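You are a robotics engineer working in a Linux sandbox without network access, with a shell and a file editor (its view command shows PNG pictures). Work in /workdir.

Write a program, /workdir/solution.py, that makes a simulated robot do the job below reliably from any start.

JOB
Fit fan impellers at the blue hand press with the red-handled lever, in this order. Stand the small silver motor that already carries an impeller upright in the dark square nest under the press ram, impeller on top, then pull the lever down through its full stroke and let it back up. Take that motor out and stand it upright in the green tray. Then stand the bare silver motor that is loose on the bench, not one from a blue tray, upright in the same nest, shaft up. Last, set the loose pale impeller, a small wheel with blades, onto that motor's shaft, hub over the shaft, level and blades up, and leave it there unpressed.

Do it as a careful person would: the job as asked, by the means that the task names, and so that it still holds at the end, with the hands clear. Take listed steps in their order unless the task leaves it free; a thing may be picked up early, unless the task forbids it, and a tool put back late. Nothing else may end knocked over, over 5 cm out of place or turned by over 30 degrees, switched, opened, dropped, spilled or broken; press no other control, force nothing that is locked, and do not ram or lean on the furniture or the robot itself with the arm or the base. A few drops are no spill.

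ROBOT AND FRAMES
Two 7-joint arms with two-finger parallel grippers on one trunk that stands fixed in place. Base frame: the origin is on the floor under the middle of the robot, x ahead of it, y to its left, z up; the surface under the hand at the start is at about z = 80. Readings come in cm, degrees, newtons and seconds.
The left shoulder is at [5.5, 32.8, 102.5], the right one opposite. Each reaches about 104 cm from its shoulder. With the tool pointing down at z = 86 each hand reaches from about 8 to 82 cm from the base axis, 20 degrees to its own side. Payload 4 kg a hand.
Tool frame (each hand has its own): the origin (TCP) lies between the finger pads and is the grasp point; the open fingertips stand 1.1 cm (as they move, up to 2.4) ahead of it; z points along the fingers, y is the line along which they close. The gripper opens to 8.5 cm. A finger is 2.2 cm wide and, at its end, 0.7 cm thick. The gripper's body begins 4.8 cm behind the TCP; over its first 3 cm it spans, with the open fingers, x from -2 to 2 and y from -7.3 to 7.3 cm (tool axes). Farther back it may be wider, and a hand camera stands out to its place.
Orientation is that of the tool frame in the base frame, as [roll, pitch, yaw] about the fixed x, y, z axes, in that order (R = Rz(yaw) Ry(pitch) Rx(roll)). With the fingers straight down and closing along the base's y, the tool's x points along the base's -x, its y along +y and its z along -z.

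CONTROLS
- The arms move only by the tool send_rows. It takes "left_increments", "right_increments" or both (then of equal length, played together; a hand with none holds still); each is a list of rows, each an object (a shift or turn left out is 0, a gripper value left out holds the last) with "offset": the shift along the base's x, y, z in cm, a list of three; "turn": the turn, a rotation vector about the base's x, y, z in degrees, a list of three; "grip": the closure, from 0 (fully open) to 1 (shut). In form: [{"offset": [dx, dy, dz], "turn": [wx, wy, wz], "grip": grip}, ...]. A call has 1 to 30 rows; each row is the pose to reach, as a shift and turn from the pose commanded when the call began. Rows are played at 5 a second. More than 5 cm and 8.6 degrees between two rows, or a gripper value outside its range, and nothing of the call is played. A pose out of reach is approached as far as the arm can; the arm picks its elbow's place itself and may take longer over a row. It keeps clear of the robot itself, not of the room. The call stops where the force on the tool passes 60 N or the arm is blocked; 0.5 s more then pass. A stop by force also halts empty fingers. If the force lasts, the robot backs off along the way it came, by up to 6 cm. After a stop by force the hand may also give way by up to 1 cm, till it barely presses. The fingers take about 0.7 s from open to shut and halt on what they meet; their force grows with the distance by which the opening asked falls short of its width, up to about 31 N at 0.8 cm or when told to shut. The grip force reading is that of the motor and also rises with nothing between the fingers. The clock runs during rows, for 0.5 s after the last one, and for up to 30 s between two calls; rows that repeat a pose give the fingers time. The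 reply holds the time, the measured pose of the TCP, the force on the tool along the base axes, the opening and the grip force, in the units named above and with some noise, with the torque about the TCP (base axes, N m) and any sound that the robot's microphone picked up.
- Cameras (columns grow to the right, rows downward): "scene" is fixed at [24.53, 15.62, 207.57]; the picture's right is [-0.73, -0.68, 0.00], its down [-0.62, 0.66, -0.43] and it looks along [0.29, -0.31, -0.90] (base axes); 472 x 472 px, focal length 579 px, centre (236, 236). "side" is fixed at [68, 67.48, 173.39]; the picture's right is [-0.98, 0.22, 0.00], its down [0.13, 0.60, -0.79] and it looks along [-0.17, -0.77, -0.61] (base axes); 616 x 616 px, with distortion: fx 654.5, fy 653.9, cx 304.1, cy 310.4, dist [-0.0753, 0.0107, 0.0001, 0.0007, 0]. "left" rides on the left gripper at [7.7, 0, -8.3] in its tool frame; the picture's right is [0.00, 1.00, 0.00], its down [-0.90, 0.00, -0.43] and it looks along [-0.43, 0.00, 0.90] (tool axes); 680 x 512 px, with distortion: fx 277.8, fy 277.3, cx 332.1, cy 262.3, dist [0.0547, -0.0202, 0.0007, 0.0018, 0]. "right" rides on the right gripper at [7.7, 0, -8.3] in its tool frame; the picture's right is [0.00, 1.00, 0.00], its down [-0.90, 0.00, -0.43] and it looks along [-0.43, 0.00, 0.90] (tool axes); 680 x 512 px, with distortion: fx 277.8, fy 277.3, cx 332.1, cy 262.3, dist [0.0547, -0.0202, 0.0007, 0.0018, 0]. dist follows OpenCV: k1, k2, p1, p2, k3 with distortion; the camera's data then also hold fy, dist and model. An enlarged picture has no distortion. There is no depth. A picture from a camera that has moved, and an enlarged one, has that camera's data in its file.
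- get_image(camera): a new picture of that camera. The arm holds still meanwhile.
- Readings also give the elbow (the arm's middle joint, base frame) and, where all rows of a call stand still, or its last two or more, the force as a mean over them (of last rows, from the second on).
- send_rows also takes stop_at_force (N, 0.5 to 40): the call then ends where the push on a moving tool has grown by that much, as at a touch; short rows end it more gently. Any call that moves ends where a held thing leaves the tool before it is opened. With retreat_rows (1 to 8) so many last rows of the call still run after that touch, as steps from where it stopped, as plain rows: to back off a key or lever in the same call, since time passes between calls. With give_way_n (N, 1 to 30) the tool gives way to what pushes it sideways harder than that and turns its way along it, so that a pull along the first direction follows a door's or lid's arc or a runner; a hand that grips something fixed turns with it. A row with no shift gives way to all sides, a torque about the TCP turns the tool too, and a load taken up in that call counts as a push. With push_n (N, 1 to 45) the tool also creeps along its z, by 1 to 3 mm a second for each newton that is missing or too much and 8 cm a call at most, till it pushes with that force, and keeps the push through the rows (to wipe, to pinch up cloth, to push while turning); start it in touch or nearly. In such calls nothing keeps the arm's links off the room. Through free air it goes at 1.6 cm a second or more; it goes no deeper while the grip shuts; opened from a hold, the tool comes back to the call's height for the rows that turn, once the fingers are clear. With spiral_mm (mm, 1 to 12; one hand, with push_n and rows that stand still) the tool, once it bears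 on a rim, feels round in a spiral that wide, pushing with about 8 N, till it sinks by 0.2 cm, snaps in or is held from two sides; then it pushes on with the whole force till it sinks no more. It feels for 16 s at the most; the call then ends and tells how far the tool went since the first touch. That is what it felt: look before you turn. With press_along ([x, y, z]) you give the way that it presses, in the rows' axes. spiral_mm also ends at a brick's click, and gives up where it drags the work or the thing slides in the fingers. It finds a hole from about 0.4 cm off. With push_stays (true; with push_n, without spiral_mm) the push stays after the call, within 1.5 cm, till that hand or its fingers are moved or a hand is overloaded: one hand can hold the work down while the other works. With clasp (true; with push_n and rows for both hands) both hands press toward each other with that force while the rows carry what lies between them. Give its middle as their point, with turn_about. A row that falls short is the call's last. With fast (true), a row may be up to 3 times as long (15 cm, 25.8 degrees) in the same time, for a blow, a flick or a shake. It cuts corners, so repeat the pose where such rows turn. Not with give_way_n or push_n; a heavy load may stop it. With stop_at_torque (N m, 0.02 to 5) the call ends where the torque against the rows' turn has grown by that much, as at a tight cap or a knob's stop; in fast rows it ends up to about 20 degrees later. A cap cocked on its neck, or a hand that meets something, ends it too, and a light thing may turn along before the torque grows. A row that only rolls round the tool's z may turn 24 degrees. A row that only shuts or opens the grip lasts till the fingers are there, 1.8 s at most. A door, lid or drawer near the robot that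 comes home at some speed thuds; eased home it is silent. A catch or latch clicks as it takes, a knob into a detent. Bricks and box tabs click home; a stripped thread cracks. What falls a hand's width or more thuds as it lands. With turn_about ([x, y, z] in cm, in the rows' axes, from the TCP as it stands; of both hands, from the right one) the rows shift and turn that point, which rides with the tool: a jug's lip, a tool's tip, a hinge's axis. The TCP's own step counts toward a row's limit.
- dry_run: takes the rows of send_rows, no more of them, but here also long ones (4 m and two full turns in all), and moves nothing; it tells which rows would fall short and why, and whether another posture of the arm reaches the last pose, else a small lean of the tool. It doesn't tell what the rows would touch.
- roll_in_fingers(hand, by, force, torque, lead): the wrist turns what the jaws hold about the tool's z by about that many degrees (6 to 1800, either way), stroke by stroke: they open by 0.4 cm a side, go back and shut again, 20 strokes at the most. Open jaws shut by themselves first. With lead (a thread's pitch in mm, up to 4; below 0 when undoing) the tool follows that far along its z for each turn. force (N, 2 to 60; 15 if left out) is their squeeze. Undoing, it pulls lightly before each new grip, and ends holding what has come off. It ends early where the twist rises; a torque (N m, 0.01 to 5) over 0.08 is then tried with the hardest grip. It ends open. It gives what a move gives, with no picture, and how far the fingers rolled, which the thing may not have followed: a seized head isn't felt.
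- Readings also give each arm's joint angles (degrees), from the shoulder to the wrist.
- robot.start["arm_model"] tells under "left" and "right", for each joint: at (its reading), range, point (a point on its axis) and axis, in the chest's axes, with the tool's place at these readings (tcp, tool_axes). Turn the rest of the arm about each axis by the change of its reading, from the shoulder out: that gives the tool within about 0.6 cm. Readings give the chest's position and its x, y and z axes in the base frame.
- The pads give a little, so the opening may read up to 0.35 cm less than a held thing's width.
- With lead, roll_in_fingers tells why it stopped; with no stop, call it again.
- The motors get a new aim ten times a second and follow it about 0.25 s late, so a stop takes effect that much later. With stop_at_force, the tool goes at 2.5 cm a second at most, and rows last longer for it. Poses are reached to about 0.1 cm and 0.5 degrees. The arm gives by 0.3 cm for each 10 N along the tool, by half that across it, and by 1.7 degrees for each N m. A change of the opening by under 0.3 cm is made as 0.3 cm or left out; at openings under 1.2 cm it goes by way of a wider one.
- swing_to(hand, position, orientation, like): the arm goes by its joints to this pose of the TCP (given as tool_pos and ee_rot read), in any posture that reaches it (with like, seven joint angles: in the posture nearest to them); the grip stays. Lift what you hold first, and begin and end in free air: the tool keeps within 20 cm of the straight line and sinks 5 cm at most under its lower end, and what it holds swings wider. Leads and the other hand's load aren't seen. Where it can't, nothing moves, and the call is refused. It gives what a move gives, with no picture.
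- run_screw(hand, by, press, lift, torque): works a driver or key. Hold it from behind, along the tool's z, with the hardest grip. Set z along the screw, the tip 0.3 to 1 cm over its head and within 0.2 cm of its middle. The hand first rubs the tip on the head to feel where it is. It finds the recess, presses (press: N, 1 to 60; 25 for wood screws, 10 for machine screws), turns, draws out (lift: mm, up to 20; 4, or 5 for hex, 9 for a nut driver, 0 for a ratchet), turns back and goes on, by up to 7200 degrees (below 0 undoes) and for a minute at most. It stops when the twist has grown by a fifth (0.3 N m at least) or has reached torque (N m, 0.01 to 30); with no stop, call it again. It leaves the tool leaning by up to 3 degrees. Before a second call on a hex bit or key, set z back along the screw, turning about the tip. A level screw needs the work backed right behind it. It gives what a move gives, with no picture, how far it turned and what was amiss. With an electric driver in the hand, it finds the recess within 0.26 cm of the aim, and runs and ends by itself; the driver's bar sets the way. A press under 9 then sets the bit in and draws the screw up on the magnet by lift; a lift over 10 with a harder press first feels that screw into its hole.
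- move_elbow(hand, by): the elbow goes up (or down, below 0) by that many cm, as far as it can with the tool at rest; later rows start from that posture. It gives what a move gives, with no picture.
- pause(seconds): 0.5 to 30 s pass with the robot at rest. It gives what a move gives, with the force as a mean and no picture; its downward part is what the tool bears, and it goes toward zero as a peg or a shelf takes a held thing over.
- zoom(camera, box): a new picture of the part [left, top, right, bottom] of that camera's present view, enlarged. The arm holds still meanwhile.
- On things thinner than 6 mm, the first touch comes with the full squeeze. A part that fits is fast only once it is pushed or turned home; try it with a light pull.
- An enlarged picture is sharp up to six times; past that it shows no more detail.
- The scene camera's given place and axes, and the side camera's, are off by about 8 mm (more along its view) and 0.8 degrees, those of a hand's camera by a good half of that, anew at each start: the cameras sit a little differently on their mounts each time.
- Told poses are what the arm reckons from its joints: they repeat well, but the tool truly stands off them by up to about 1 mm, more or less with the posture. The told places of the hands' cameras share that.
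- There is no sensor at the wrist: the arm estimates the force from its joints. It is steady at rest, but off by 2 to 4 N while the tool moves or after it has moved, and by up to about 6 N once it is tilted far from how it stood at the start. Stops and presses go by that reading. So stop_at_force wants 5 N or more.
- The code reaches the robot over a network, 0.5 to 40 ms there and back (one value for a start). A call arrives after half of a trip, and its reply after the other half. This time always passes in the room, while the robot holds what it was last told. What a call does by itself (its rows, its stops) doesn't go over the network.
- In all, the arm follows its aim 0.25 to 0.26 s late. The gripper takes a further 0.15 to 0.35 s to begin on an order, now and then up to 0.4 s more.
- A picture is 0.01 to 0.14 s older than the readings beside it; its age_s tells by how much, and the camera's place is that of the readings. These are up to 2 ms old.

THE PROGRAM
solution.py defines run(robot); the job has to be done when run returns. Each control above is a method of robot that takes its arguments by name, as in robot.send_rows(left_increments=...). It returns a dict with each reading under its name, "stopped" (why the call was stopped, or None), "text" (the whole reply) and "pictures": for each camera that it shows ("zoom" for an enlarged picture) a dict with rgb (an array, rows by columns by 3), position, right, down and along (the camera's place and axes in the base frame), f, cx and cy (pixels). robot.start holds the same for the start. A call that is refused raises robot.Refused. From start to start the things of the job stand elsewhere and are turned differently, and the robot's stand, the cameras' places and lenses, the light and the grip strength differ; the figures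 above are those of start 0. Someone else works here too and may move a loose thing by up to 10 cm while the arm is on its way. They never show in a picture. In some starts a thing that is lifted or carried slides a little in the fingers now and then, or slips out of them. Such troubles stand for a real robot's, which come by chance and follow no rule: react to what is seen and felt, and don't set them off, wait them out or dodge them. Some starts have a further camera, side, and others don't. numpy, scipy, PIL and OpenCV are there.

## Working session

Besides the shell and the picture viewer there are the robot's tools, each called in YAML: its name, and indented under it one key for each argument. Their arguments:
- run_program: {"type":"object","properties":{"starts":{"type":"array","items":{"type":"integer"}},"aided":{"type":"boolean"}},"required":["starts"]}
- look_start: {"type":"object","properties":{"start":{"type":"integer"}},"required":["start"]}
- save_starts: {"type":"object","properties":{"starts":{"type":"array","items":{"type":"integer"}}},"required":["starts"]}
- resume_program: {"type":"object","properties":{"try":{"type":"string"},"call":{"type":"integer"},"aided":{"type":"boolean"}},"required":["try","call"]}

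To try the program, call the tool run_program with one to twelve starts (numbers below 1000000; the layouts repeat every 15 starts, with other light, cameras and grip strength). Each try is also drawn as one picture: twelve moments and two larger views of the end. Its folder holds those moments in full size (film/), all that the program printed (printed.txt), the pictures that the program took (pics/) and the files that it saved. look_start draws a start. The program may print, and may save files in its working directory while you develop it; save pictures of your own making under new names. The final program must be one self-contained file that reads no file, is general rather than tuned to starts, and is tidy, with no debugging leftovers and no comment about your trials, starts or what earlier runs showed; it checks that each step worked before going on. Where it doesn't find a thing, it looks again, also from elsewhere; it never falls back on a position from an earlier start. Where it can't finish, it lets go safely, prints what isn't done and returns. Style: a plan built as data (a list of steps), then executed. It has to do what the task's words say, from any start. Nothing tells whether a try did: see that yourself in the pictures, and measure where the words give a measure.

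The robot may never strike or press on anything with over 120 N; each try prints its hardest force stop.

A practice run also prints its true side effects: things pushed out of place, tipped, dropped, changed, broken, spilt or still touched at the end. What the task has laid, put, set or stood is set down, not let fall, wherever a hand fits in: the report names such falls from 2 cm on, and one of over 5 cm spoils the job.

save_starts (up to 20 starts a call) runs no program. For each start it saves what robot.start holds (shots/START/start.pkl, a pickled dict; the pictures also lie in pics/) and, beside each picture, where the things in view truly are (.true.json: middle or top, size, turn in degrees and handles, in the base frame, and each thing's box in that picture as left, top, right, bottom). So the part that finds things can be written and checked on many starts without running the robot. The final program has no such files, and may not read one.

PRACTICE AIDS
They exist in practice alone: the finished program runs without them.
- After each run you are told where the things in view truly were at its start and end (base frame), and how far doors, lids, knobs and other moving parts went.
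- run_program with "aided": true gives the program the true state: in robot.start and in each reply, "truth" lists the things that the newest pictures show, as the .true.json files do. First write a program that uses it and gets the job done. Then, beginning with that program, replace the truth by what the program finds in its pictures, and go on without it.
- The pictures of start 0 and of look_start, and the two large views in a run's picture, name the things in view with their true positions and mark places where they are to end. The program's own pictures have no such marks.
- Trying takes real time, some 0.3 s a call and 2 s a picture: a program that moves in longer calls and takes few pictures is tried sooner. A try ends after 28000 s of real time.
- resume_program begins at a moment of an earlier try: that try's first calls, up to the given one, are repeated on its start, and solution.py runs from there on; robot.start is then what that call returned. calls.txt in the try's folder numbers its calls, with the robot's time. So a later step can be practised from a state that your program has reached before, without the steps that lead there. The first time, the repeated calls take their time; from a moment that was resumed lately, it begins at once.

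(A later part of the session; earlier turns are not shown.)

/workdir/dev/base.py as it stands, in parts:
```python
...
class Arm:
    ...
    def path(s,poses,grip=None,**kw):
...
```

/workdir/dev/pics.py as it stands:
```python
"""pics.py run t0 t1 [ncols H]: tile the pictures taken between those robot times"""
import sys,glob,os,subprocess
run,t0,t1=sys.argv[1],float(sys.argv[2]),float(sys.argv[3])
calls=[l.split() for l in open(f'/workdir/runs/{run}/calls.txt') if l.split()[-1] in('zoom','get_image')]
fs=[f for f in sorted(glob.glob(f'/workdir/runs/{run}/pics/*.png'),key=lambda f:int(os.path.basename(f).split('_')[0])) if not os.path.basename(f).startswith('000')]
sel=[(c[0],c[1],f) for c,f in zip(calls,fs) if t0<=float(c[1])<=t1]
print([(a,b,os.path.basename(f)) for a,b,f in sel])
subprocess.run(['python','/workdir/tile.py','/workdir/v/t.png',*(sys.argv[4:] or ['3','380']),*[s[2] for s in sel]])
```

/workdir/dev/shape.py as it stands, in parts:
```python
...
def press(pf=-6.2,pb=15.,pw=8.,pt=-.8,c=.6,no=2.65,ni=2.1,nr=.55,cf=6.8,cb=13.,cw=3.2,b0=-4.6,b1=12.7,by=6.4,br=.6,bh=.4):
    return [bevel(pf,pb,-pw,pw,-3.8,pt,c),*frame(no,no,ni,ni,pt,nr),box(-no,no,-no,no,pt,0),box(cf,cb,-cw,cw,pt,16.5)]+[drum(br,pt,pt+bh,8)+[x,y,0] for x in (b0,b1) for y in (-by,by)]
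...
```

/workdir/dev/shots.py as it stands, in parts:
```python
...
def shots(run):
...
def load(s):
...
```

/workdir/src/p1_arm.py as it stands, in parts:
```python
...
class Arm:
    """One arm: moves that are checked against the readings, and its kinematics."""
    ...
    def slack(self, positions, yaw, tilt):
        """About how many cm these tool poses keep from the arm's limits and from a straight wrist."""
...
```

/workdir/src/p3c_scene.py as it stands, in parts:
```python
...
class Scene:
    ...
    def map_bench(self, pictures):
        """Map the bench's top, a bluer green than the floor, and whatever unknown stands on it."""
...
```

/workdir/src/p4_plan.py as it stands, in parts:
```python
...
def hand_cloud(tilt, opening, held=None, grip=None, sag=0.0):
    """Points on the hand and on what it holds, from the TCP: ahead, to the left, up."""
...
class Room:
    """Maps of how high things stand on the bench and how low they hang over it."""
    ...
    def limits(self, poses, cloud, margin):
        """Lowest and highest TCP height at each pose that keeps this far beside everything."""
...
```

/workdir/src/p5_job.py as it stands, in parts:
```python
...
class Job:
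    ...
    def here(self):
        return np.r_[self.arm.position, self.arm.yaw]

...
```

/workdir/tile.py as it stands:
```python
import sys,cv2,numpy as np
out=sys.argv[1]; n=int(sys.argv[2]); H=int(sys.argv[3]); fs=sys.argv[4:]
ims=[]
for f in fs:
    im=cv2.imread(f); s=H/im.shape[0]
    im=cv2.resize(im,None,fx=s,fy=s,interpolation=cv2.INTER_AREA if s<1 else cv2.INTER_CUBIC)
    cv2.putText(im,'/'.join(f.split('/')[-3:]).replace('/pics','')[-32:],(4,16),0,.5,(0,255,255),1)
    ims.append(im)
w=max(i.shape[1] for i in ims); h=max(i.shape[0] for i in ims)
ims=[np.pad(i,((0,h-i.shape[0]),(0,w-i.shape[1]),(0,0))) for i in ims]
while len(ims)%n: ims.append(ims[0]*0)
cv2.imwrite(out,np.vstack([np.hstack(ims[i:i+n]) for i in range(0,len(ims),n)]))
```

run_program:
  starts: [64,65,66,67,68,69,70,71,72,73]

```text
start 64: the program ran to its end; ended at 227 s after 143 calls; force stops 0; side effects: none; picture: runs/027_start64/film.png
truly, at the start (base frame, cm): motor with loose impeller middle [59.3, 27.4, 82.6], turned 174.0 degrees; arbor press nest top [68.0, 8.0, 83.8], turned -90.0 degrees; arbor press lever middle [74.5, 2.0, 116.3], turned to -0.0 degrees (shut 0.0, open 100.0); passed tray top [35.1, -25.1, 80.4], turned 153.0 degrees; untested small motor middle [43.4, -8.0, 82.6], turned -25.0 degrees; unchecked impeller middle [50.0, -0.7, 80.8], turned 171.0 degrees; passed tray middle [35.1, -25.1, 81.5], turned 153.0 degrees; motor reject tray middle [40.0, -47.8, 82.5], turned 0.0 degrees; motor tester ram middle [70.0, -25.0, 103.9], slid to 0.0 (shut 0.0, open 8.5); impeller middle [59.3, 27.4, 85.5], slid to 0.0 (shut 0.0, open 0.5); arbor press ram middle [68.0, 8.0, 106.5], slid to -0.0 (shut 0.0, open 6.0); motor tester power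 switch middle [67.5, -37.7, 84.8], turned to 0.0 degrees (shut 0.0, open 70.0); motor tester start button middle [68.1, -43.0, 84.5], slid to -0.0 (shut 0.0, open 0.4)
truly, at the end (base frame, cm): motor with loose impeller middle [42.1, -29.3, 83.0], turned 98.0 degrees; arbor press nest top [68.0, 8.0, 83.8], turned -90.0 degrees; arbor press lever middle [74.5, 2.0, 116.3], turned to -0.0 degrees (shut 0.0, open 100.0); passed tray top [35.1, -25.1, 80.4], turned 153.0 degrees; untested small motor middle [68.1, 8.0, 86.4], turned 45.0 degrees; unchecked impeller middle [68.0, 8.0, 89.9], turned 149.0 degrees; arbor press ram middle [68.0, 8.0, 106.5], slid to 0.0 (shut 0.0, open 6.0); motor tester ram middle [70.0, -25.0, 103.9], slid to 0.0 (shut 0.0, open 8.5); motor bench tools drawer middle [42.0, -18.0, 69.0], slid to 0.0 (shut 0.0, open 35.2); impeller middle [42.1, -29.3, 85.4], slid to 0.5 (shut 0.0, open 0.5); passed tray middle [35.1, -25.1, 81.5], turned 153.0 degrees; to check tray middle [38.0, -72.8, 81.5], turned -90.0 degrees; motor reject tray middle [40.0, -47.8, 82.5], turned 0.0 degrees
truly, parts that move: arbor press lever turns from 0 (shut) to 100 (open) degrees: -0 at the start, -0 to 100 on the way, -0 at the end; motor tester ram slides from 0 (shut) to 85 (open) mm: 0 at the start, 0 to 0 on the way, 0 at the end; impeller slides from 0 (shut) to 5 (open) mm: 0 at the start, 0 to 5 on the way, 5 at the end; arbor press ram slides from 0 (shut) to 60 (open) mm: -0 at the start, -0 to 60 on the way, 0 at the end; motor tester power switch turns from 0 (shut) to 70 (open) degrees: 0 at the start, 0 to 0 on the way, 0 at the end; motor tester start button slides from 0 (shut) to 4 (open) mm: -0 at the start, -0 to -0 on the way, -0 at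 the end; impeller balancer power switch turns from 0 (shut) to 70 (open) degrees: 0 at the start, 0 to 0 on the way, 0 at the end; motor bench tools drawer slides from 0 (shut) to 352 (open) mm: 0 at the start, 0 to 0 on the way, 0 at the end
The job is done.

start 65: the program ran to its end; ended at 227 s after 142 calls; force stops 0; side effects: none; picture: runs/027_start65/film.png
truly, at the start (base frame, cm): motor with loose impeller middle [60.0, 19.8, 82.6], turned -91.0 degrees; arbor press nest top [73.0, 13.0, 83.8], turned -90.0 degrees; arbor press lever middle [79.5, 7.0, 116.3], turned to -0.0 degrees (shut 0.0, open 100.0); passed tray top [36.9, -6.4, 80.4], turned 83.0 degrees; untested small motor middle [40.8, 12.5, 82.6], turned 114.0 degrees; unchecked impeller middle [54.9, -0.2, 80.8], turned 118.0 degrees; motor reject tray middle [45.0, -44.3, 82.5], turned 0.0 degrees; impeller middle [60.0, 19.8, 85.5], slid to 0.0 (shut 0.0, open 0.5); motor tester ram middle [75.0, -20.0, 103.9], slid to 0.0 (shut 0.0, open 8.5); arbor press ram middle [73.0, 13.0, 106.5], slid to -0.0 (shut 0.0, open 6.0); passed tray middle [36.9, -6.4, 81.5], turned 83.0 degrees
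truly, at the end (base frame, cm): motor with loose impeller middle [41.5, -8.4, 83.0], turned 176.0 degrees; arbor press nest top [73.0, 13.0, 83.8], turned -90.0 degrees; arbor press lever middle [79.5, 7.0, 116.3], turned to -0.0 degrees (shut 0.0, open 100.0); passed tray top [36.9, -6.4, 80.4], turned 82.0 degrees; untested small motor middle [72.9, 13.0, 86.4], turned 173.0 degrees; unchecked impeller middle [72.9, 13.0, 89.9], turned -154.0 degrees; arbor press ram middle [73.0, 13.0, 106.5], slid to 0.0 (shut 0.0, open 6.0); impeller middle [41.5, -8.4, 85.4], slid to 0.5 (shut 0.0, open 0.5); passed tray middle [36.9, -6.4, 81.5], turned 82.0 degrees; motor tester ram middle [75.0, -20.0, 103.9], slid to 0.0 (shut 0.0, open 8.5); motor bench tools drawer middle [47.0, -13.0, 69.0], slid to 0.0 (shut 0.0, open 35.2); to check tray middle [43.0, -69.3, 81.5], turned -90.0 degrees
truly, parts that move: arbor press lever turns from 0 (shut) to 100 (open) degrees: -0 at the start, -0 to 100 on the way, -0 at the end; impeller slides from 0 (shut) to 5 (open) mm: 0 at the start, 0 to 5 on the way, 5 at the end; motor tester ram slides from 0 (shut) to 85 (open) mm: 0 at the start, 0 to 0 on the way, 0 at the end; arbor press ram slides from 0 (shut) to 60 (open) mm: -0 at the start, -0 to 60 on the way, 0 at the end; impeller balancer power switch turns from 0 (shut) to 70 (open) degrees: 0 at the start, 0 to 0 on the way, 0 at the end; motor bench tools drawer slides from 0 (shut) to 352 (open) mm: 0 at the start, 0 to 0 on the way, 0 at the end; motor tester power switch turns from 0 (shut) to 70 (open) degrees: 0 at the start, 0 to 0 on the way, 0 at the end; motor tester start button slides from 0 (shut) to 4 (open) mm: -0 at the start, -0 to -0 on the way, -0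 at the end
The job is done.

start 66: the program ran to its end; ended at 226 s after 142 calls; force stops 0; side effects: none; picture: runs/027_start66/film.png
truly, at the start (base frame, cm): motor with loose impeller middle [55.2, 13.2, 82.6], turned -124.0 degrees; arbor press nest top [68.0, 8.0, 83.8], turned -90.0 degrees; arbor press lever middle [74.5, 2.0, 116.3], turned to -0.0 degrees (shut 0.0, open 100.0); passed tray top [43.4, -40.5, 80.4], turned -118.0 degrees; untested small motor middle [45.5, -2.4, 82.6], turned 126.0 degrees; unchecked impeller middle [44.8, -15.0, 80.8], turned -134.0 degrees; passed tray middle [43.4, -40.5, 81.5], turned -118.0 degrees; motor tester ram middle [70.0, -25.0, 103.9], slid to 0.0 (shut 0.0, open 8.5); impeller middle [55.2, 13.2, 85.5], slid to 0.0 (shut 0.0, open 0.5); arbor press ram middle [68.0, 8.0, 106.5], slid to -0.0 (shut 0.0, open 6.0); motor tester power switch middle [67.5, -37.7, 84.8], turned to 0.0 degrees (shut 0.0, open 70.0); motor tester start button middle [68.1, -43.0, 84.5], slid to -0.0 (shut 0.0, open 0.4); motor reject tray middle [40.0, -64.3, 82.5], turned 0.0 degrees
truly, at the end (base frame, cm): motor with loose impeller middle [46.7, -32.9, 83.0], turned -160.0 degrees; arbor press nest top [68.0, 8.0, 83.8], turned -90.0 degrees; arbor press lever middle [74.5, 2.0, 116.3], turned to -0.0 degrees (shut 0.0, open 100.0); passed tray top [43.4, -40.5, 80.4], turned -118.0 degrees; untested small motor middle [68.0, 8.0, 86.4], turned 75.0 degrees; unchecked impeller middle [68.1, 8.0, 89.9], turned -96.0 degrees; arbor press ram middle [68.0, 8.0, 106.5], slid to 0.0 (shut 0.0, open 6.0); motor tester ram middle [70.0, -25.0, 103.9], slid to 0.0 (shut 0.0, open 8.5);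 motor bench tools drawer middle [42.0, -18.0, 69.0], slid to 0.0 (shut 0.0, open 35.2); motor reject tray middle [40.0, -64.3, 82.5], turned 0.0 degrees; impeller middle [46.7, -32.9, 85.4], slid to 0.5 (shut 0.0, open 0.5)
truly, parts that move: arbor press lever turns from 0 (shut) to 100 (open) degrees: -0 at the start, -0 to 100 on the way, -0 at the end; motor tester ram slides from 0 (shut) to 85 (open) mm: 0 at the start, 0 to 0 on the way, 0 at the end; impeller slides from 0 (shut) to 5 (open) mm: 0 at the start, 0 to 5 on the way, 5 at the end; arbor press ram slides from 0 (shut) to 60 (open) mm: -0 at the start, -0 to 60 on the way, 0 at the end; motor tester power switch turns from 0 (shut) to 70 (open) degrees: 0 at the start, 0 to 0 on the way, 0 at the end; motor tester start button slides from 0 (shut) to 4 (open) mm: -0 at the start, -0 to -0 on the way, -0 at the end; impeller balancer power switch turns from 0 (shut) to 70 (open) degrees: 0 at the start, 0 to 0 on the way, 0 at the end; motor bench tools drawer slides from 0 (shut) to 352 (open) mm: 0 at the start, 0 to 0 on the way, 0 at the end
The job is done.

start 67: the program ran to its end; ended at 224 s after 144 calls; force stops 0; side effects: none; picture: runs/027_start67/film.png
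truly, at the start (base frame, cm): motor with loose impeller middle [59.3, 14.0, 82.6], turned 149.0 degrees; arbor press nest top [73.0, 13.0, 83.8], turned -90.0 degrees; arbor press lever middle [79.5, 7.0, 116.3], turned to -0.0 degrees (shut 0.0, open 100.0); passed tray top [43.7, -15.3, 80.4], turned 135.0 degrees; untested small motor middle [66.4, -2.2, 82.6], turned -148.0 degrees; unchecked impeller middle [46.5, 4.6, 80.8], turned -154.0 degrees; motor reject tray middle [45.0, -41.9, 82.5], turned 0.0 degrees; passed tray middle [43.7, -15.3, 81.5], turned 135.0 degrees; impeller middle [59.3, 14.0, 85.5], slid to 0.0 (shut 0.0, open 0.5); motor tester ram middle [75.0, -20.0, 103.9], slid to 0.0 (shut 0.0, open 8.5); arbor press ram middle [73.0, 13.0, 106.5], slid to -0.0 (shut 0.0, open 6.0); motor tester power switch middle [72.5, -32.7, 84.8], turned to 0.0 degrees (shut 0.0, open 70.0)
truly, at the end (base frame, cm): motor with loose impeller middle [53.2, -17.9, 83.0], turned 163.0 degrees; arbor press nest top [73.0, 13.0, 83.8], turned -90.0 degrees; arbor press lever middle [79.5, 7.0, 116.3], turned to -0.0 degrees (shut 0.0, open 100.0); passed tray top [43.7, -15.3, 80.4], turned 135.0 degrees; untested small motor middle [73.1, 13.0, 86.4], turned -148.0 degrees; unchecked impeller middle [73.1, 13.0, 89.9], turned -78.0 degrees; arbor press ram middle [73.0, 13.0, 106.5], slid to 0.0 (shut 0.0, open 6.0); impeller middle [53.2, -17.9, 85.4], slid to 0.5 (shut 0.0, open 0.5); passed tray middle [43.7, -15.3, 81.5], turned 135.0 degrees; motor tester ram middle [75.0, -20.0, 103.9], slid to 0.0 (shut 0.0, open 8.5); motor bench tools drawer middle [47.0, -13.0, 69.0], slid to 0.0 (shut 0.0, open 35.2); to check tray middle [43.0, -66.9, 81.5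], turned -90.0 degrees
truly, parts that move: arbor press lever turns from 0 (shut) to 100 (open) degrees: -0 at the start, -0 to 100 on the way, -0 at the end; impeller slides from 0 (shut) to 5 (open) mm: 0 at the start, 0 to 5 on the way, 5 at the end; motor tester ram slides from 0 (shut) to 85 (open) mm: 0 at the start, 0 to 0 on the way, 0 at the end; arbor press ram slides from 0 (shut) to 60 (open) mm: -0 at the start, -0 to 60 on the way, 0 at the end; motor tester power switch turns from 0 (shut) to 70 (open) degrees: 0 at the start, 0 to 0 on the way, 0 at the end; impeller balancer power switch turns from 0 (shut) to 70 (open) degrees: 0 at the start, 0 to 0 on the way, 0 at the end; motor bench tools drawer slides from 0 (shut) to 352 (open) mm: 0 at the start, 0 to 0 on the way, 0 at the end; motor tester start button slides from 0 (shut) to 4 (open) mm: -0 at the start, -0 to -0 on the way, -0 at the end
The job is done.

start 68: the program ran to its end; ended at 213 s after 143 calls; force stops 0; side effects: motor new tipped; picture: runs/027_start68/film.png
truly, at the start (base frame, cm): motor with loose impeller middle [56.9, 25.3, 82.6], turned 25.0 degrees; arbor press nest top [78.0, 8.0, 83.8], turned -90.0 degrees; arbor press lever middle [84.5, 2.0, 116.3], turned to -0.0 degrees (shut 0.0, open 100.0); passed tray top [45.7, -22.9, 80.4], turned 111.0 degrees; untested small motor middle [66.0, -7.3, 82.6], turned -16.0 degrees; unchecked impeller middle [49.9, -2.2, 80.8], turned -107.0 degrees; impeller middle [56.9, 25.3, 85.5], slid to 0.0 (shut 0.0, open 0.5); passed tray middle [45.7, -22.9, 81.5], turned 111.0 degrees; motor reject tray middle [50.0, -45.7, 82.5], turned 0.0 degrees; motor tester ram middle [80.0, -25.0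, 103.9], slid to 0.0 (shut 0.0, open 8.5)
truly, at the end (base frame, cm): motor with loose impeller middle [47.3, -13.4, 83.0], turned -32.0 degrees; arbor press nest top [78.0, 8.0, 83.8], turned -90.0 degrees; arbor press lever middle [84.5, 2.0, 116.3], turned to -0.0 degrees (shut 0.0, open 100.0); passed tray top [45.7, -22.9, 80.4], turned 111.0 degrees; untested small motor middle [82.5, 8.0, 84.8], turned 155.0 degrees; unchecked impeller middle [49.9, -2.2, 80.8], turned -107.0 degrees; impeller middle [47.3, -13.4, 85.4], slid to 0.5 (shut 0.0, open 0.5); arbor press ram middle [78.0, 8.0, 106.5], slid to 0.0 (shut 0.0, open 6.0); passed tray middle [45.7, -22.9, 81.5], turned 111.0 degrees; motor bench tools drawer middle [52.0, -18.0, 69.0], slid to 0.0 (shut 0.0, open 35.2)
truly, parts that move: arbor press lever turns from 0 (shut) to 100 (open) degrees: -0 at the start, -0 to 99.8 on the way, -0 at the end; impeller slides from 0 (shut) to 5 (open) mm: 0 at the start, 0 to 5 on the way, 5 at the end; motor tester ram slides from 0 (shut) to 85 (open) mm: 0 at the start, 0 to 0 on the way, 0 at the end; arbor press ram slides from 0 (shut) to 60 (open) mm: -0 at the start, -0 to 59.9 on the way, 0 at the end; motor bench tools drawer slides from 0 (shut) to 352 (open) mm: 0 at the start, 0 to 0 on the way, 0 at the end; motor tester power switch turns from 0 (shut) to 70 (open) degrees: 0 at the start, 0 to 0 on the way, 0 at the end; motor tester start button slides from 0 (shut) to 4 (open) mm: -0 at the start, -0 to -0 on the way, -0 at the end
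Trouble while trying to stand the bare motor in the nest: the bare motor does not sit right.
Trouble while trying to stand the bare motor in the nest: no free way to take the fallen bare motor and set it down.
Trouble while trying to stand the bare motor in the nest: no free way to take the fallen bare motor and set it down.
Trouble while trying to stand the bare motor in the nest: no free way to take the fallen bare motor and set it down.
Trouble while trying to stand the bare motor in the nest: no free way to take the fallen bare motor and set it down.
Trouble while trying to stand the bare motor in the nest: no free way to take the fallen bare motor and set it down.
Trouble while trying to stand the bare motor in the nest: no free way to take the fallen bare motor and set it down.
Trouble while trying to stand the bare motor in the nest: no free way to take the fallen bare motor and set it down.
Not done: stand the bare motor in the nest; set the loose impeller on its shaft; take the hand away.

start 69: the program ran to its end; ended at 231 s after 147 calls; force stops 0; side effects: none; picture: runs/027_start69/film.png
truly, at the start (base frame, cm): motor with loose impeller middle [65.9, 39.8, 82.6], turned 89.0 degrees; arbor press nest top [73.0, 23.0, 83.8], turned -90.0 degrees; arbor press lever middle [79.5, 17.0, 116.3], turned to -0.0 degrees (shut 0.0, open 100.0); passed tray top [58.1, -25.7, 80.4], turned -22.0 degrees; untested small motor middle [58.6, 11.6, 82.6], turned 174.0 degrees; unchecked impeller middle [48.7, 13.7, 80.8], turned 11.0 degrees; motor reject tray middle [45.0, -50.3, 82.5], turned 0.0 degrees; arbor press ram middle [73.0, 23.0, 106.5], slid to -0.0 (shut 0.0, open 6.0); passed tray middle [58.1, -25.7, 81.5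], turned -22.0 degrees; impeller middle [65.9, 39.8, 85.5], slid to 0.0 (shut 0.0, open 0.5); impeller balancer power switch middle [56.5, -56.0, 84.0], turned to 0.0 degrees (shut 0.0, open 70.0)
truly, at the end (base frame, cm): motor with loose impeller middle [53.5, -18.5, 83.0], turned 89.0 degrees; arbor press nest top [73.0, 23.0, 83.8], turned -90.0 degrees; arbor press lever middle [79.5, 17.0, 116.3], turned to -0.0 degrees (shut 0.0, open 100.0); passed tray top [58.1, -25.7, 80.4], turned -22.0 degrees; untested small motor middle [73.0, 23.0, 86.4], turned 160.0 degrees; unchecked impeller middle [73.0, 23.1, 89.9], turned -15.0 degrees; arbor press ram middle [73.0, 23.0, 106.5], slid to 0.0 (shut 0.0, open 6.0); motor tester ram middle [75.0, -10.0, 103.9], slid to 0.0 (shut 0.0, open 8.5); motor bench tools drawer middle [47.0, -3.0, 69.0], slid to 0.0 (shut 0.0, open 35.2); impeller middle [53.5, -18.5, 85.4], slid to 0.5 (shut 0.0, open 0.5); to check tray middle [43.0, -75.3, 81.5], turned -90.0 degrees; motor reject tray middle [45.0, -50.3, 82.5], turned 0.0 degrees
truly, parts that move: arbor press lever turns from 0 (shut) to 100 (open) degrees: -0 at the start, -0 to 100 on the way, -0 at the end; arbor press ram slides from 0 (shut) to 60 (open) mm: -0 at the start, -0 to 60 on the way, 0 at the end; impeller slides from 0 (shut) to 5 (open) mm: 0 at the start, 0 to 5 on the way, 5 at the end; impeller balancer power switch turns from 0 (shut) to 70 (open) degrees: 0 at the start, 0 to 0 on the way, 0 at the end; motor tester ram slides from 0 (shut) to 85 (open) mm: 0 at the start, 0 to 0 on the way, 0 at the end; motor bench tools drawer slides from 0 (shut) to 352 (open) mm: 0 at the start, 0 to 0 on the way, 0 at the end; motor tester power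 switch turns from 0 (shut) to 70 (open) degrees: 0 at the start, 0 to 0 on the way, 0 at the end; motor tester start button slides from 0 (shut) to 4 (open) mm: -0 at the start, -0 to -0 on the way, -0 at the end
The job is done.

start 70: the program ran to its end; ended at 227 s after 143 calls; force stops 0; side effects: none; picture: runs/027_start70/film.png
truly, at the start (base frame, cm): motor with loose impeller middle [53.3, 8.0, 82.6], turned 56.0 degrees; arbor press nest top [68.0, 8.0, 83.8], turned -90.0 degrees; arbor press lever middle [74.5, 2.0, 116.3], turned to -0.0 degrees (shut 0.0, open 100.0); passed tray top [49.6, -43.7, 80.4], turned -164.0 degrees; untested small motor middle [34.4, -13.2, 82.6], turned -100.0 degrees; unchecked impeller middle [51.3, -14.2, 80.8], turned 22.0 degrees; motor tester ram middle [70.0, -25.0, 103.9], slid to 0.0 (shut 0.0, open 8.5); passed tray middle [49.6, -43.7, 81.5], turned -164.0 degrees; arbor press ram middle [68.0, 8.0, 106.5], slid to -0.0 (shut 0.0, open 6.0); impeller middle [53.3, 8.0, 85.5], slid to 0.0 (shut 0.0, open 0.5); motor tester power switch middle [67.5, -37.7, 84.8], turned to 0.0 degrees (shut 0.0, open 70.0); motor tester start button middle [68.1, -43.0, 84.5], slid to -0.0 (shut 0.0, open 0.4); motor reject tray middle [40.0, -64.4, 82.5], turned 0.0 degrees
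truly, at the end (base frame, cm): motor with loose impeller middle [56.4, -37.2, 83.0], turned 16.0 degrees; arbor press nest top [68.0, 8.0, 83.8], turned -90.0 degrees; arbor press lever middle [74.5, 2.0, 116.3], turned to -0.0 degrees (shut 0.0, open 100.0); passed tray top [49.6, -43.7, 80.4], turned -164.0 degrees; untested small motor middle [68.1, 7.9, 86.4], turned -21.0 degrees; unchecked impeller middle [68.1, 7.9, 89.9], turned 34.0 degrees; arbor press ram middle [68.0, 8.0, 106.5], slid to 0.0 (shut 0.0, open 6.0); motor tester ram middle [70.0, -25.0, 103.9], slid to 0.0 (shut 0.0, open 8.5); motor bench tools drawer middle [42.0, -18.0, 69.0], slid to 0.0 (shut 0.0, open 35.2); motor reject tray middle [40.0, -64.4, 82.5], turned 0.0 degrees
truly, parts that move: arbor press lever turns from 0 (shut) to 100 (open) degrees: -0 at the start, -0 to 100 on the way, -0 at the end; motor tester ram slides from 0 (shut) to 85 (open) mm: 0 at the start, 0 to 0 on the way, 0 at the end; arbor press ram slides from 0 (shut) to 60 (open) mm: -0 at the start, -0 to 60 on the way, 0 at the end; impeller slides from 0 (shut) to 5 (open) mm: 0 at the start, 0 to 5 on the way, 5 at the end; motor tester power switch turns from 0 (shut) to 70 (open) degrees: 0 at the start, 0 to 0 on the way, 0 at the end; motor tester start button slides from 0 (shut) to 4 (open) mm: -0 at the start, -0 to -0 on the way, -0 at the end; impeller balancer power switch turns from 0 (shut) to 70 (open) degrees: 0 at the start, 0 to 0 on the way, 0 at the end; motor bench tools drawer slides from 0 (shut) to 352 (open) mm: 0 at the start, 0 to 0 on the way, 0 at the end
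The job is done.

start 71: the program ran to its end; ended at 225 s after 142 calls; force stops 0; side effects: none; picture: runs/027_start71/film.png
truly, at the start (base frame, cm): motor with loose impeller middle [54.9, 22.8, 82.6], turned 72.0 degrees; arbor press nest top [68.0, 8.0, 83.8], turned -90.0 degrees; arbor press lever middle [74.5, 2.0, 116.3], turned to -0.0 degrees (shut 0.0, open 100.0); passed tray top [39.5, -21.6, 80.4], turned 87.0 degrees; untested small motor middle [54.5, 16.0, 82.6], turned -14.0 degrees; unchecked impeller middle [40.7, -1.4, 80.8], turned 124.0 degrees; impeller middle [54.9, 22.8, 85.5], slid to 0.0 (shut 0.0, open 0.5); motor reject tray middle [40.0, -47.3, 82.5], turned 0.0 degrees; passed tray middle [39.5, -21.6, 81.5], turned 87.0 degrees; motor tester ram middle [70.0, -25.0, 103.9], slid to 0.0 (shut 0.0, open 8.5); arbor press ram middle [68.0, 8.0, 106.5], slid to -0.0 (shut 0.0, open 6.0); motor tester power switch middle [67.5, -37.7, 84.8], turned to 0.0 degrees (shut 0.0, open 70.0); motor tester start button middle [68.1, -43.0, 84.5], slid to -0.0 (shut 0.0, open 0.4)
truly, at the end (base frame, cm): motor with loose impeller middle [44.7, -14.9, 83.0], turned 53.0 degrees; arbor press nest top [68.0, 8.0, 83.8], turned -90.0 degrees; arbor press lever middle [74.5, 2.0, 116.3], turned to -0.0 degrees (shut 0.0, open 100.0); passed tray top [39.5, -21.6, 80.4], turned 87.0 degrees; untested small motor middle [67.9, 8.0, 86.4], turned -24.0 degrees; unchecked impeller middle [67.9, 8.0, 89.9], turned -159.0 degrees; arbor press ram middle [68.0, 8.0, 106.5], slid to 0.0 (shut 0.0, open 6.0); impeller middle [44.7, -14.9, 85.4], slid to 0.5 (shut 0.0, open 0.5); passed tray middle [39.5, -21.6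, 81.5], turned 87.0 degrees; motor tester ram middle [70.0, -25.0, 103.9], slid to 0.0 (shut 0.0, open 8.5); motor bench tools drawer middle [42.0, -18.0, 69.0], slid to 0.0 (shut 0.0, open 35.2); to check tray middle [38.0, -72.3, 81.5], turned -90.0 degrees; motor reject tray middle [40.0, -47.3, 82.5], turned 0.0 degrees
truly, parts that move: arbor press lever turns from 0 (shut) to 100 (open) degrees: -0 at the start, -0 to 100 on the way, -0 at the end; impeller slides from 0 (shut) to 5 (open) mm: 0 at the start, 0 to 5 on the way, 5 at the end; motor tester ram slides from 0 (shut) to 85 (open) mm: 0 at the start, 0 to 0 on the way, 0 at the end; arbor press ram slides from 0 (shut) to 60 (open) mm: -0 at the start, -0 to 60 on the way, 0 at the end; motor tester power switch turns from 0 (shut) to 70 (open) degrees: 0 at the start, 0 to 0 on the way, 0 at the end; motor tester start button slides from 0 (shut) to 4 (open) mm: -0 at the start, -0 to -0 on the way, -0 at the end; impeller balancer power switch turns from 0 (shut) to 70 (open) degrees: 0 at the start, 0 to 0 on the way, 0 at the end; motor bench tools drawer slides from 0 (shut) to 352 (open) mm: 0 at the start, 0 to 0 on the way, 0 at the end
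The job is done.

start 72: the program ran to its end; ended at 208 s after 120 calls; force stops 0; side effects: rotor tipped; rotor was dropped, not set down; motor with loose impeller was let fall 4 cm into its place; picture: runs/027_start72/film.png
truly, at the start (base frame, cm): motor with loose impeller middle [48.7, 25.9, 82.6], turned 24.0 degrees; arbor press nest top [68.0, 13.0, 83.8], turned -90.0 degrees; arbor press lever middle [74.5, 7.0, 116.3], turned to -0.0 degrees (shut 0.0, open 100.0); passed tray top [41.3, -24.1, 80.4], turned -95.0 degrees; untested small motor middle [51.1, 32.9, 82.6], turned -143.0 degrees; unchecked impeller middle [41.4, -5.9, 80.8], turned -26.0 degrees; impeller middle [48.7, 25.9, 85.5], slid to 0.0 (shut 0.0, open 0.5); passed tray middle [41.3, -24.1, 81.5], turned -95.0 degrees; motor reject tray middle [40.0, -46.2, 82.5], turned 0.0 degrees; motor tester ram middle [70.0, -20.0, 103.9], slid to 0.0 (shut 0.0, open 8.5); arbor press ram middle [68.0, 13.0, 106.5], slid to -0.0 (shut 0.0, open 6.0); motor tester power switch middle [67.5, -32.7, 84.8], turned to 0.0 degrees (shut 0.0, open 70.0); motor tester start button middle [68.1, -38.0, 84.5], slid to -0.0 (shut 0.0, open 0.4)
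truly, at the end (base frame, cm): motor with loose impeller middle [56.2, 8.8, 82.0], turned -7.0 degrees; arbor press nest top [68.0, 13.0, 83.8], turned -90.0 degrees; arbor press lever middle [74.5, 7.0, 116.3], turned to -0.0 degrees (shut 0.0, open 100.0); passed tray top [41.3, -24.1, 80.4], turned -95.0 degrees; untested small motor middle [51.1, 32.9, 82.6], turned -143.0 degrees; unchecked impeller middle [41.4, -5.9, 80.8], turned -26.0 degrees; passed tray middle [41.3, -24.1, 81.5], turned -95.0 degrees; motor tester ram middle [70.0, -20.0, 103.9], slid to 0.0 (shut 0.0, open 8.5); motor reject tray middle [40.0, -46.2, 82.5], turned 0.0 degrees; motor tester power switch middle [67.5, -32.7, 84.8], turned to 0.0 degrees (shut 0.0, open 70.0); to check tray middle [38.0, -71.2, 81.5], turned -90.0 degrees; motor bench tools drawer middle [42.0, -13.0, 69.0], slid to 0.0 (shut 0.0, open 35.2); impeller middle [54.5, 7.4, 82.6], slid to 0.5 (shut 0.0, open 0.5); motor tester start button middle [68.1, -38.0, 84.5], slid to -0.0 (shut 0.0, open 0.4)
truly, parts that move: arbor press lever turns from 0 (shut) to 100 (open) degrees: -0 at the start, -0 to 100 on the way, -0 at the end; impeller slides from 0 (shut) to 5 (open) mm: 0 at the start, 0 to 5 on the way, 5 at the end; motor tester ram slides from 0 (shut) to 85 (open) mm: 0 at the start, 0 to 0 on the way, 0 at the end; arbor press ram slides from 0 (shut) to 60 (open) mm: -0 at the start, -0 to 60 on the way, 0 at the end; motor tester power switch turns from 0 (shut) to 70 (open) degrees: 0 at the start, 0 to 0 on the way, 0 at the end; motor tester start button slides from 0 (shut) to 4 (open) mm: -0 at the start, -0 to -0 on the way, -0 at the end; impeller balancer power switch turns from 0 (shut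) to 70 (open) degrees: 0 at the start, 0 to 0 on the way, 0 at the end; motor bench tools drawer slides from 0 (shut) to 352 (open) mm: 0 at the start, 0 to 0 on the way, 0 at the end
Trouble while trying to stand that motor in the green tray: the arm was stopped: stopped in row 8 (left hand): the held thing left the tool; the commanded pose is now the measured one.
Trouble while trying to stand that motor in the green tray: no free way for the hand.
Trouble while trying to stand that motor in the green tray: no free way for the hand.
Trouble while trying to stand that motor in the green tray: no free way for the hand.
Trouble while trying to stand that motor in the green tray: no free way for the hand.
Trouble while trying to stand that motor in the green tray: no free way for the hand.
Trouble while trying to stand that motor in the green tray: no free way for the hand.
Trouble while trying to stand that motor in the green tray: no free way for the hand.
Not done: stand that motor in the green tray; stand the bare motor in the nest; set the loose impeller on its shaft; take the hand away.

start 73: the program ran to its end; ended at 243 s after 157 calls; force stops 0; side effects: none; picture: runs/027_start73/film.png
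truly, at the start (base frame, cm): motor with loose impeller middle [69.9, 17.5, 82.6], turned 60.0 degrees; arbor press nest top [78.0, 18.0, 83.8], turned -90.0 degrees; arbor press lever middle [84.5, 12.0, 116.3], turned to -0.0 degrees (shut 0.0, open 100.0); passed tray top [46.5, -20.0, 80.4], turned -168.0 degrees; untested small motor middle [63.2, 6.7, 82.6], turned -164.0 degrees; unchecked impeller middle [54.9, 1.1, 80.8], turned 97.0 degrees; motor reject tray middle [50.0, -41.2, 82.5], turned 0.0 degrees; passed tray middle [46.5, -20.0, 81.5], turned -168.0 degrees; arbor press ram middle [78.0, 18.0, 106.5], slid to -0.0 (shut 0.0, open 6.0)
truly, at the end (base frame, cm): motor with loose impeller middle [53.9, -13.5, 83.0], turned 79.0 degrees; arbor press nest top [78.0, 18.0, 83.8], turned -90.0 degrees; arbor press lever middle [84.5, 12.0, 116.3], turned to -0.0 degrees (shut 0.0, open 100.0); passed tray top [46.5, -20.0, 80.4], turned -169.0 degrees; untested small motor middle [78.3, 18.1, 86.4], turned -162.0 degrees; unchecked impeller middle [78.3, 18.1, 89.9], turned 97.0 degrees; arbor press ram middle [78.0, 18.0, 106.5], slid to 0.0 (shut 0.0, open 6.0); motor tester ram middle [80.0, -15.0, 103.9], slid to 0.0 (shut 0.0, open 8.5); impeller middle [53.9, -13.5, 85.4], slid to 0.5 (shut 0.0, open 0.5); motor bench tools drawer middle [52.0, -8.0, 69.0], slid to 0.0 (shut 0.0, open 35.2)
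truly, parts that move: arbor press lever turns from 0 (shut) to 100 (open) degrees: -0 at the start, -0 to 99.9 on the way, -0 at the end; arbor press ram slides from 0 (shut) to 60 (open) mm: -0 at the start, -0 to 60 on the way, 0 at the end; impeller balancer power switch turns from 0 (shut) to 70 (open) degrees: 0 at the start, 0 to 0 on the way, 0 at the end; impeller slides from 0 (shut) to 5 (open) mm: 0 at the start, 0 to 5 on the way, 5 at the end; motor bench tools drawer slides from 0 (shut) to 352 (open) mm: 0 at the start, 0 to 0 on the way, 0 at the end; motor tester ram slides from 0 (shut) to 85 (open) mm: 0 at the start, 0 to 0 on the way, 0 at the end; motor tester power switch turns from 0 (shut) to 70 (open) degrees: 0 at the start, 0 to 0 on the way, 0 at the end; motor tester start button slides from 0 (shut) to 4 (open) mm: -0 at the start, -0 to -0 on the way, -0 at the end
Trouble while trying to stand the bare motor in the nest: the arm was stopped: stopped in row 12 (left hand): the held thing left the tool; the commanded pose is now the measured one.
Trouble while trying to set the loose impeller on its shaft: no free way for the hand.
Trouble while getting clear: no free way for the hand.
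Trouble while trying to set the loose impeller on its shaft: no free way for the hand.
Trouble while getting clear: no free way for the hand.
Trouble while trying to set the loose impeller on its shaft: no free way for the hand.
Trouble while getting clear: no free way for the hand.
Trouble while trying to set the loose impeller on its shaft: no free way for the hand.
Trouble while getting clear: no free way for the hand.
Trouble while trying to set the loose impeller on its shaft: no free way for the hand.
Trouble while getting clear: no free way for the hand.
Trouble while trying to set the loose impeller on its shaft: no free way for the hand.
Trouble while getting clear: no free way for the hand.
Trouble while trying to set the loose impeller on its shaft: no free way for the hand.
Trouble while getting clear: no free way for the hand.
Trouble while trying to set the loose impeller on its shaft: no free way for the hand.
Trouble while getting clear: no free way for the hand.
Not done: set the loose impeller on its shaft; take the hand away.
```

```bash
cd /workdir && grep -v "^[0-9]* lever" runs/027_start68/log.txt | sed -n '/DONE stand that motor/,$p' | head -50 | cut -c1-160; echo; sed -n '/DONE pull/,$p' runs/027_start72/log.txt | head -40 | cut -c1-160; echo;  sed -n '/DONE stand that/,$p' runs/027_start73/log.txt | head -70 | cut -c1-160
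```

```text
154 DONE stand that motor in the green tray
160 bare motor 0.68 [66.13 -7.32 80.10] 8.08 0.19
160    snapped bare motor [66.07 -7.27 80.27]
160 tray check 0.46 0.49 21
166 TAKEN bare motor 70 2.75 2.71
172 bare motor 0.56 [75.63 8.07 85.61] 64.88 43.94
175 bare motor 0.54 [78.03 7.98 85.56] 58.78 43.96
175   off [-0.02 -0.05 1.49]
177   touch [-0.01 -0.07 1.09] [1.50 -1.80 0.30]
183 LETGO
190 no fit bare motor [78.05 8.03 84.07]
190 candidate bare motor 0.69 [80.00 8.00 83.87]
191 no fit bare motor [80.00 8.00 83.87]
191 candidate fallen bare motor 0.80 [81.25 7.75 83.87]
192 fallen bare motor 0.52 [82.50 8.01 83.74] 0.59 0.00
192    snapped fallen bare motor [82.78 8.01 83.27]
192 at [76.96 8.09 93.61 0.24] 5.36
196 at [72.96 8.09 93.54 0.25] 5.36
198 at [69.00 8.04 93.61 0.34] 5.36
201 at [64.99 8.00 93.52 0.25] 5.36
204 at [60.95 8.01 93.53 0.24] 5.36
206 at [56.95 8.01 93.60 0.35] 5.36
209 at [52.99 7.97 93.57 0.34] 5.36
212 at [50.97 7.98 93.55 0.26] 5.36

129 DONE pull the lever through its stroke and let it back up
133 pressed motor 0.69 [67.94 13.06 83.89] 49.01 0.07
133    snapped pressed motor [67.95 13.06 83.87]
139 TAKEN pressed motor 70 5.00 5.15
141 STOP stopped in row 8 (left hand): the held thing left the tool; the commanded pose is now the measured one 1 [60.71 10.58 90.32] 3.00
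141 at [60.71 10.58 90.32 -3.92] 3.00
141 LETGO
146 candidate fallen pressed motor 0.71 [84.50 -14.00 80.17]
147 no fit fallen pressed motor [84.50 -14.00 80.17]
147 candidate fallen pressed motor 0.70 [74.75 33.25 80.17]
152 no fit fallen pressed motor [74.75 33.25 80.17]
152 candidate fallen pressed motor 0.68 [92.00 21.25 80.17]
158 no fit fallen pressed motor [92.00 21.25 80.17]
179 candidate fallen pressed motor 0.98 [55.75 8.25 80.17]
180 fallen pressed motor 0.52 [55.88 8.67 80.07] -141.18 0.00
180    snapped fallen pressed motor [55.88 8.67 80.07]
192 tray 0.84 0.63 [41.23 -24.04 80.07] 85.57
192 at [41.96 -21.98 107.96 -14.76] 8.46
197 at [38.10 -20.94 107.99 -14.76] 8.46
199 at [38.10 -20.94 108.00 -14.76] 8.46
200 at [38.10 -20.94 108.00 -14.76] 8.46
202 at [38.10 -20.94 108.00 -14.76] 8.46
204 at [38.10 -20.94 108.00 -14.76] 8.46
206 at [38.10 -20.94 108.00 -14.76] 8.46

155 DONE stand that motor in the green tray
162 bare motor 0.66 [63.22 6.51 80.06] 1.57 0.22
162    snapped bare motor [63.16 6.52 80.19]
168 TAKEN bare motor 70 2.75 2.73
171 STOP stopped in row 12 (left hand): the held thing left the tool; the commanded pose is now the measured one 1 [69.97 17.03 87.97] 0.00
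171 at [69.97 17.03 87.97 -10.13] 0.00
171 LETGO
175 candidate bare motor 0.83 [68.25 15.00 80.29]
176 bare motor 0.57 [68.41 15.05 80.04] 8.21 0.12
176    snapped bare motor [68.34 15.08 80.19]
180 bare motor 0.63 [68.41 15.07 80.05] 6.23 0.20
180    snapped bare motor [68.34 15.07 80.19]
186 TAKEN bare motor 70 2.75 2.73
190 bare motor 0.61 [78.32 17.78 85.90] 9.48 0.38
193 bare motor 0.62 [78.27 17.94 84.53] 9.27 0.37
193   off [0.04 0.03 0.53]
196   touch [0.10 0.03 -0.15] [0.60 -3.30 -1.90]
196 LETGO
204 bare motor 0.62 [78.29 17.92 83.89] -6.80 0.52
204    snapped bare motor [78.28 17.91 83.99]
204 DONE stand the bare motor in the nest
211 impeller 0.65 [54.86 0.93 80.20] 67.54 0.24
211    snapped impeller [54.86 0.93 80.19]
217 TAKEN impeller 66 2.05 5.04
222 bare motor 0.50 [78.22 17.87 83.96] -6.80 0.00
223 impeller 0.68 [70.43 19.00 85.60] 67.99 1.96
228 impeller 0.69 [78.30 17.98 89.83] 68.01 0.63
228   off [0.02 0.07 0.54]
231   touch [-0.10 -0.01 0.02] [-0.60 -1.80 -1.20]
234   touch [0.08 -0.03 0.01] [0.80 -2.80 -0.70]
238   touch [0.01 0.03 0.23] [1.30 -2.10 -1.60]
241   touch [-0.01 0.01 0.24] [1.20 -2.40 -1.50]
241 LETGO
243 at [77.59 18.02 93.29 -8.12] 6.81
243 at [77.59 18.02 93.29 -8.12] 6.81
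243 at [77.59 18.02 93.29 -8.12] 6.81
243 at [77.59 18.02 93.29 -8.12] 6.81
243 at [77.59 18.02 93.29 -8.12] 6.81
243 at [77.59 18.02 93.29 -8.12] 6.81
243 at [77.59 18.02 93.29 -8.12] 6.81
243 at [77.59 18.02 93.29 -8.12] 6.81
```

```bash
cd /workdir && cat > dev/room_dbg.py <<'E'
import sys,pickle,glob; sys.path.insert(0,'/workdir/dev')
from shots import *
st=pickle.load(open(sorted(glob.glob('/workdir/shots/*/start.pkl'))[0],'rb'))
class R: start=st
arm=S.Arm(R,'left')
def scene_at(run,t_survey):
    ss=shots(run); full=[s for s in ss if not s['args'] and t_survey[0]<=s['time']<=t_survey[1]]
    pic,sc,d=load(ss[-1]); 
    after=[s for s in ss if s['time']>t_survey[1]]
    _,sc2,_=load(after[0] if after else ss[-1])
    sc2.map_bench([load(s)[0] for s in full]); sc.bench,sc.clutter=sc2.bench,sc2.clutter
    return sc,len(full)
def roompic(sc):
    room=S.Room(sc); im=np.zeros(S.MAP_SHAPE+(3,),np.uint8); im[sc.bench]=(0,80,0)
    f=np.where(np.isfinite(room.floor),np.clip((room.floor-80)*12+60,0,255),0); im[...,2]=f; im[np.isfinite(room.ceiling),0]=200
    return im[::-1,::-1]
if __name__=='__main__':
    a,n=scene_at('027_start72',(170,192)); b,m=scene_at('027_start73',(0,45)); print(n,m,b.press.at,b.press.yaw,{k.name:v.at for k,v in b.parts.items()})
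    cv2.imwrite('/workdir/v/t.png',np.hstack([roompic(a),roompic(b)]))
    room=S.Room(b); here=np.array([[77.59,18.02,93.29,-8.12]])
    for m in S.MARGINS: print(m,room.limits(here,S.hand_cloud(66,6.8),m))
    print(arm.slack(here[:,:3],-8,66))
E
python dev/room_dbg.py; python dev/pics.py 027_start68 165 193 4 300; cp v/t.png v/t2.png; python dev/room_dbg.py >/dev/null
```

```text
2 3 [78.2319971  17.90808631 83.99178739] -0.006039721359158699 {'pressed motor': array([ 53.86879492, -13.66640416,  80.59178739]), 'bare motor': array([78.27724695, 17.91313424, 83.99178739])}
1.5 (array([86.18245], dtype=float32), array([88.203804], dtype=float32))
1.0 (array([86.18245], dtype=float32), array([88.203804], dtype=float32))
0.6 (array([85.419815], dtype=float32), array([98.647385], dtype=float32))
0.25 (array([84.88245], dtype=float32), array([98.647385], dtype=float32))
[11.11331139]
[('104', '171.8', '126_zoom.png'), ('107', '174.8', '130_zoom.png'), ('114', '188.6', '138_left.png'), ('116', '189.6', '140_zoom.png'), ('118', '190.8', '142_zoom.png'), ('120', '192.1', '144_zoom.png')]
```

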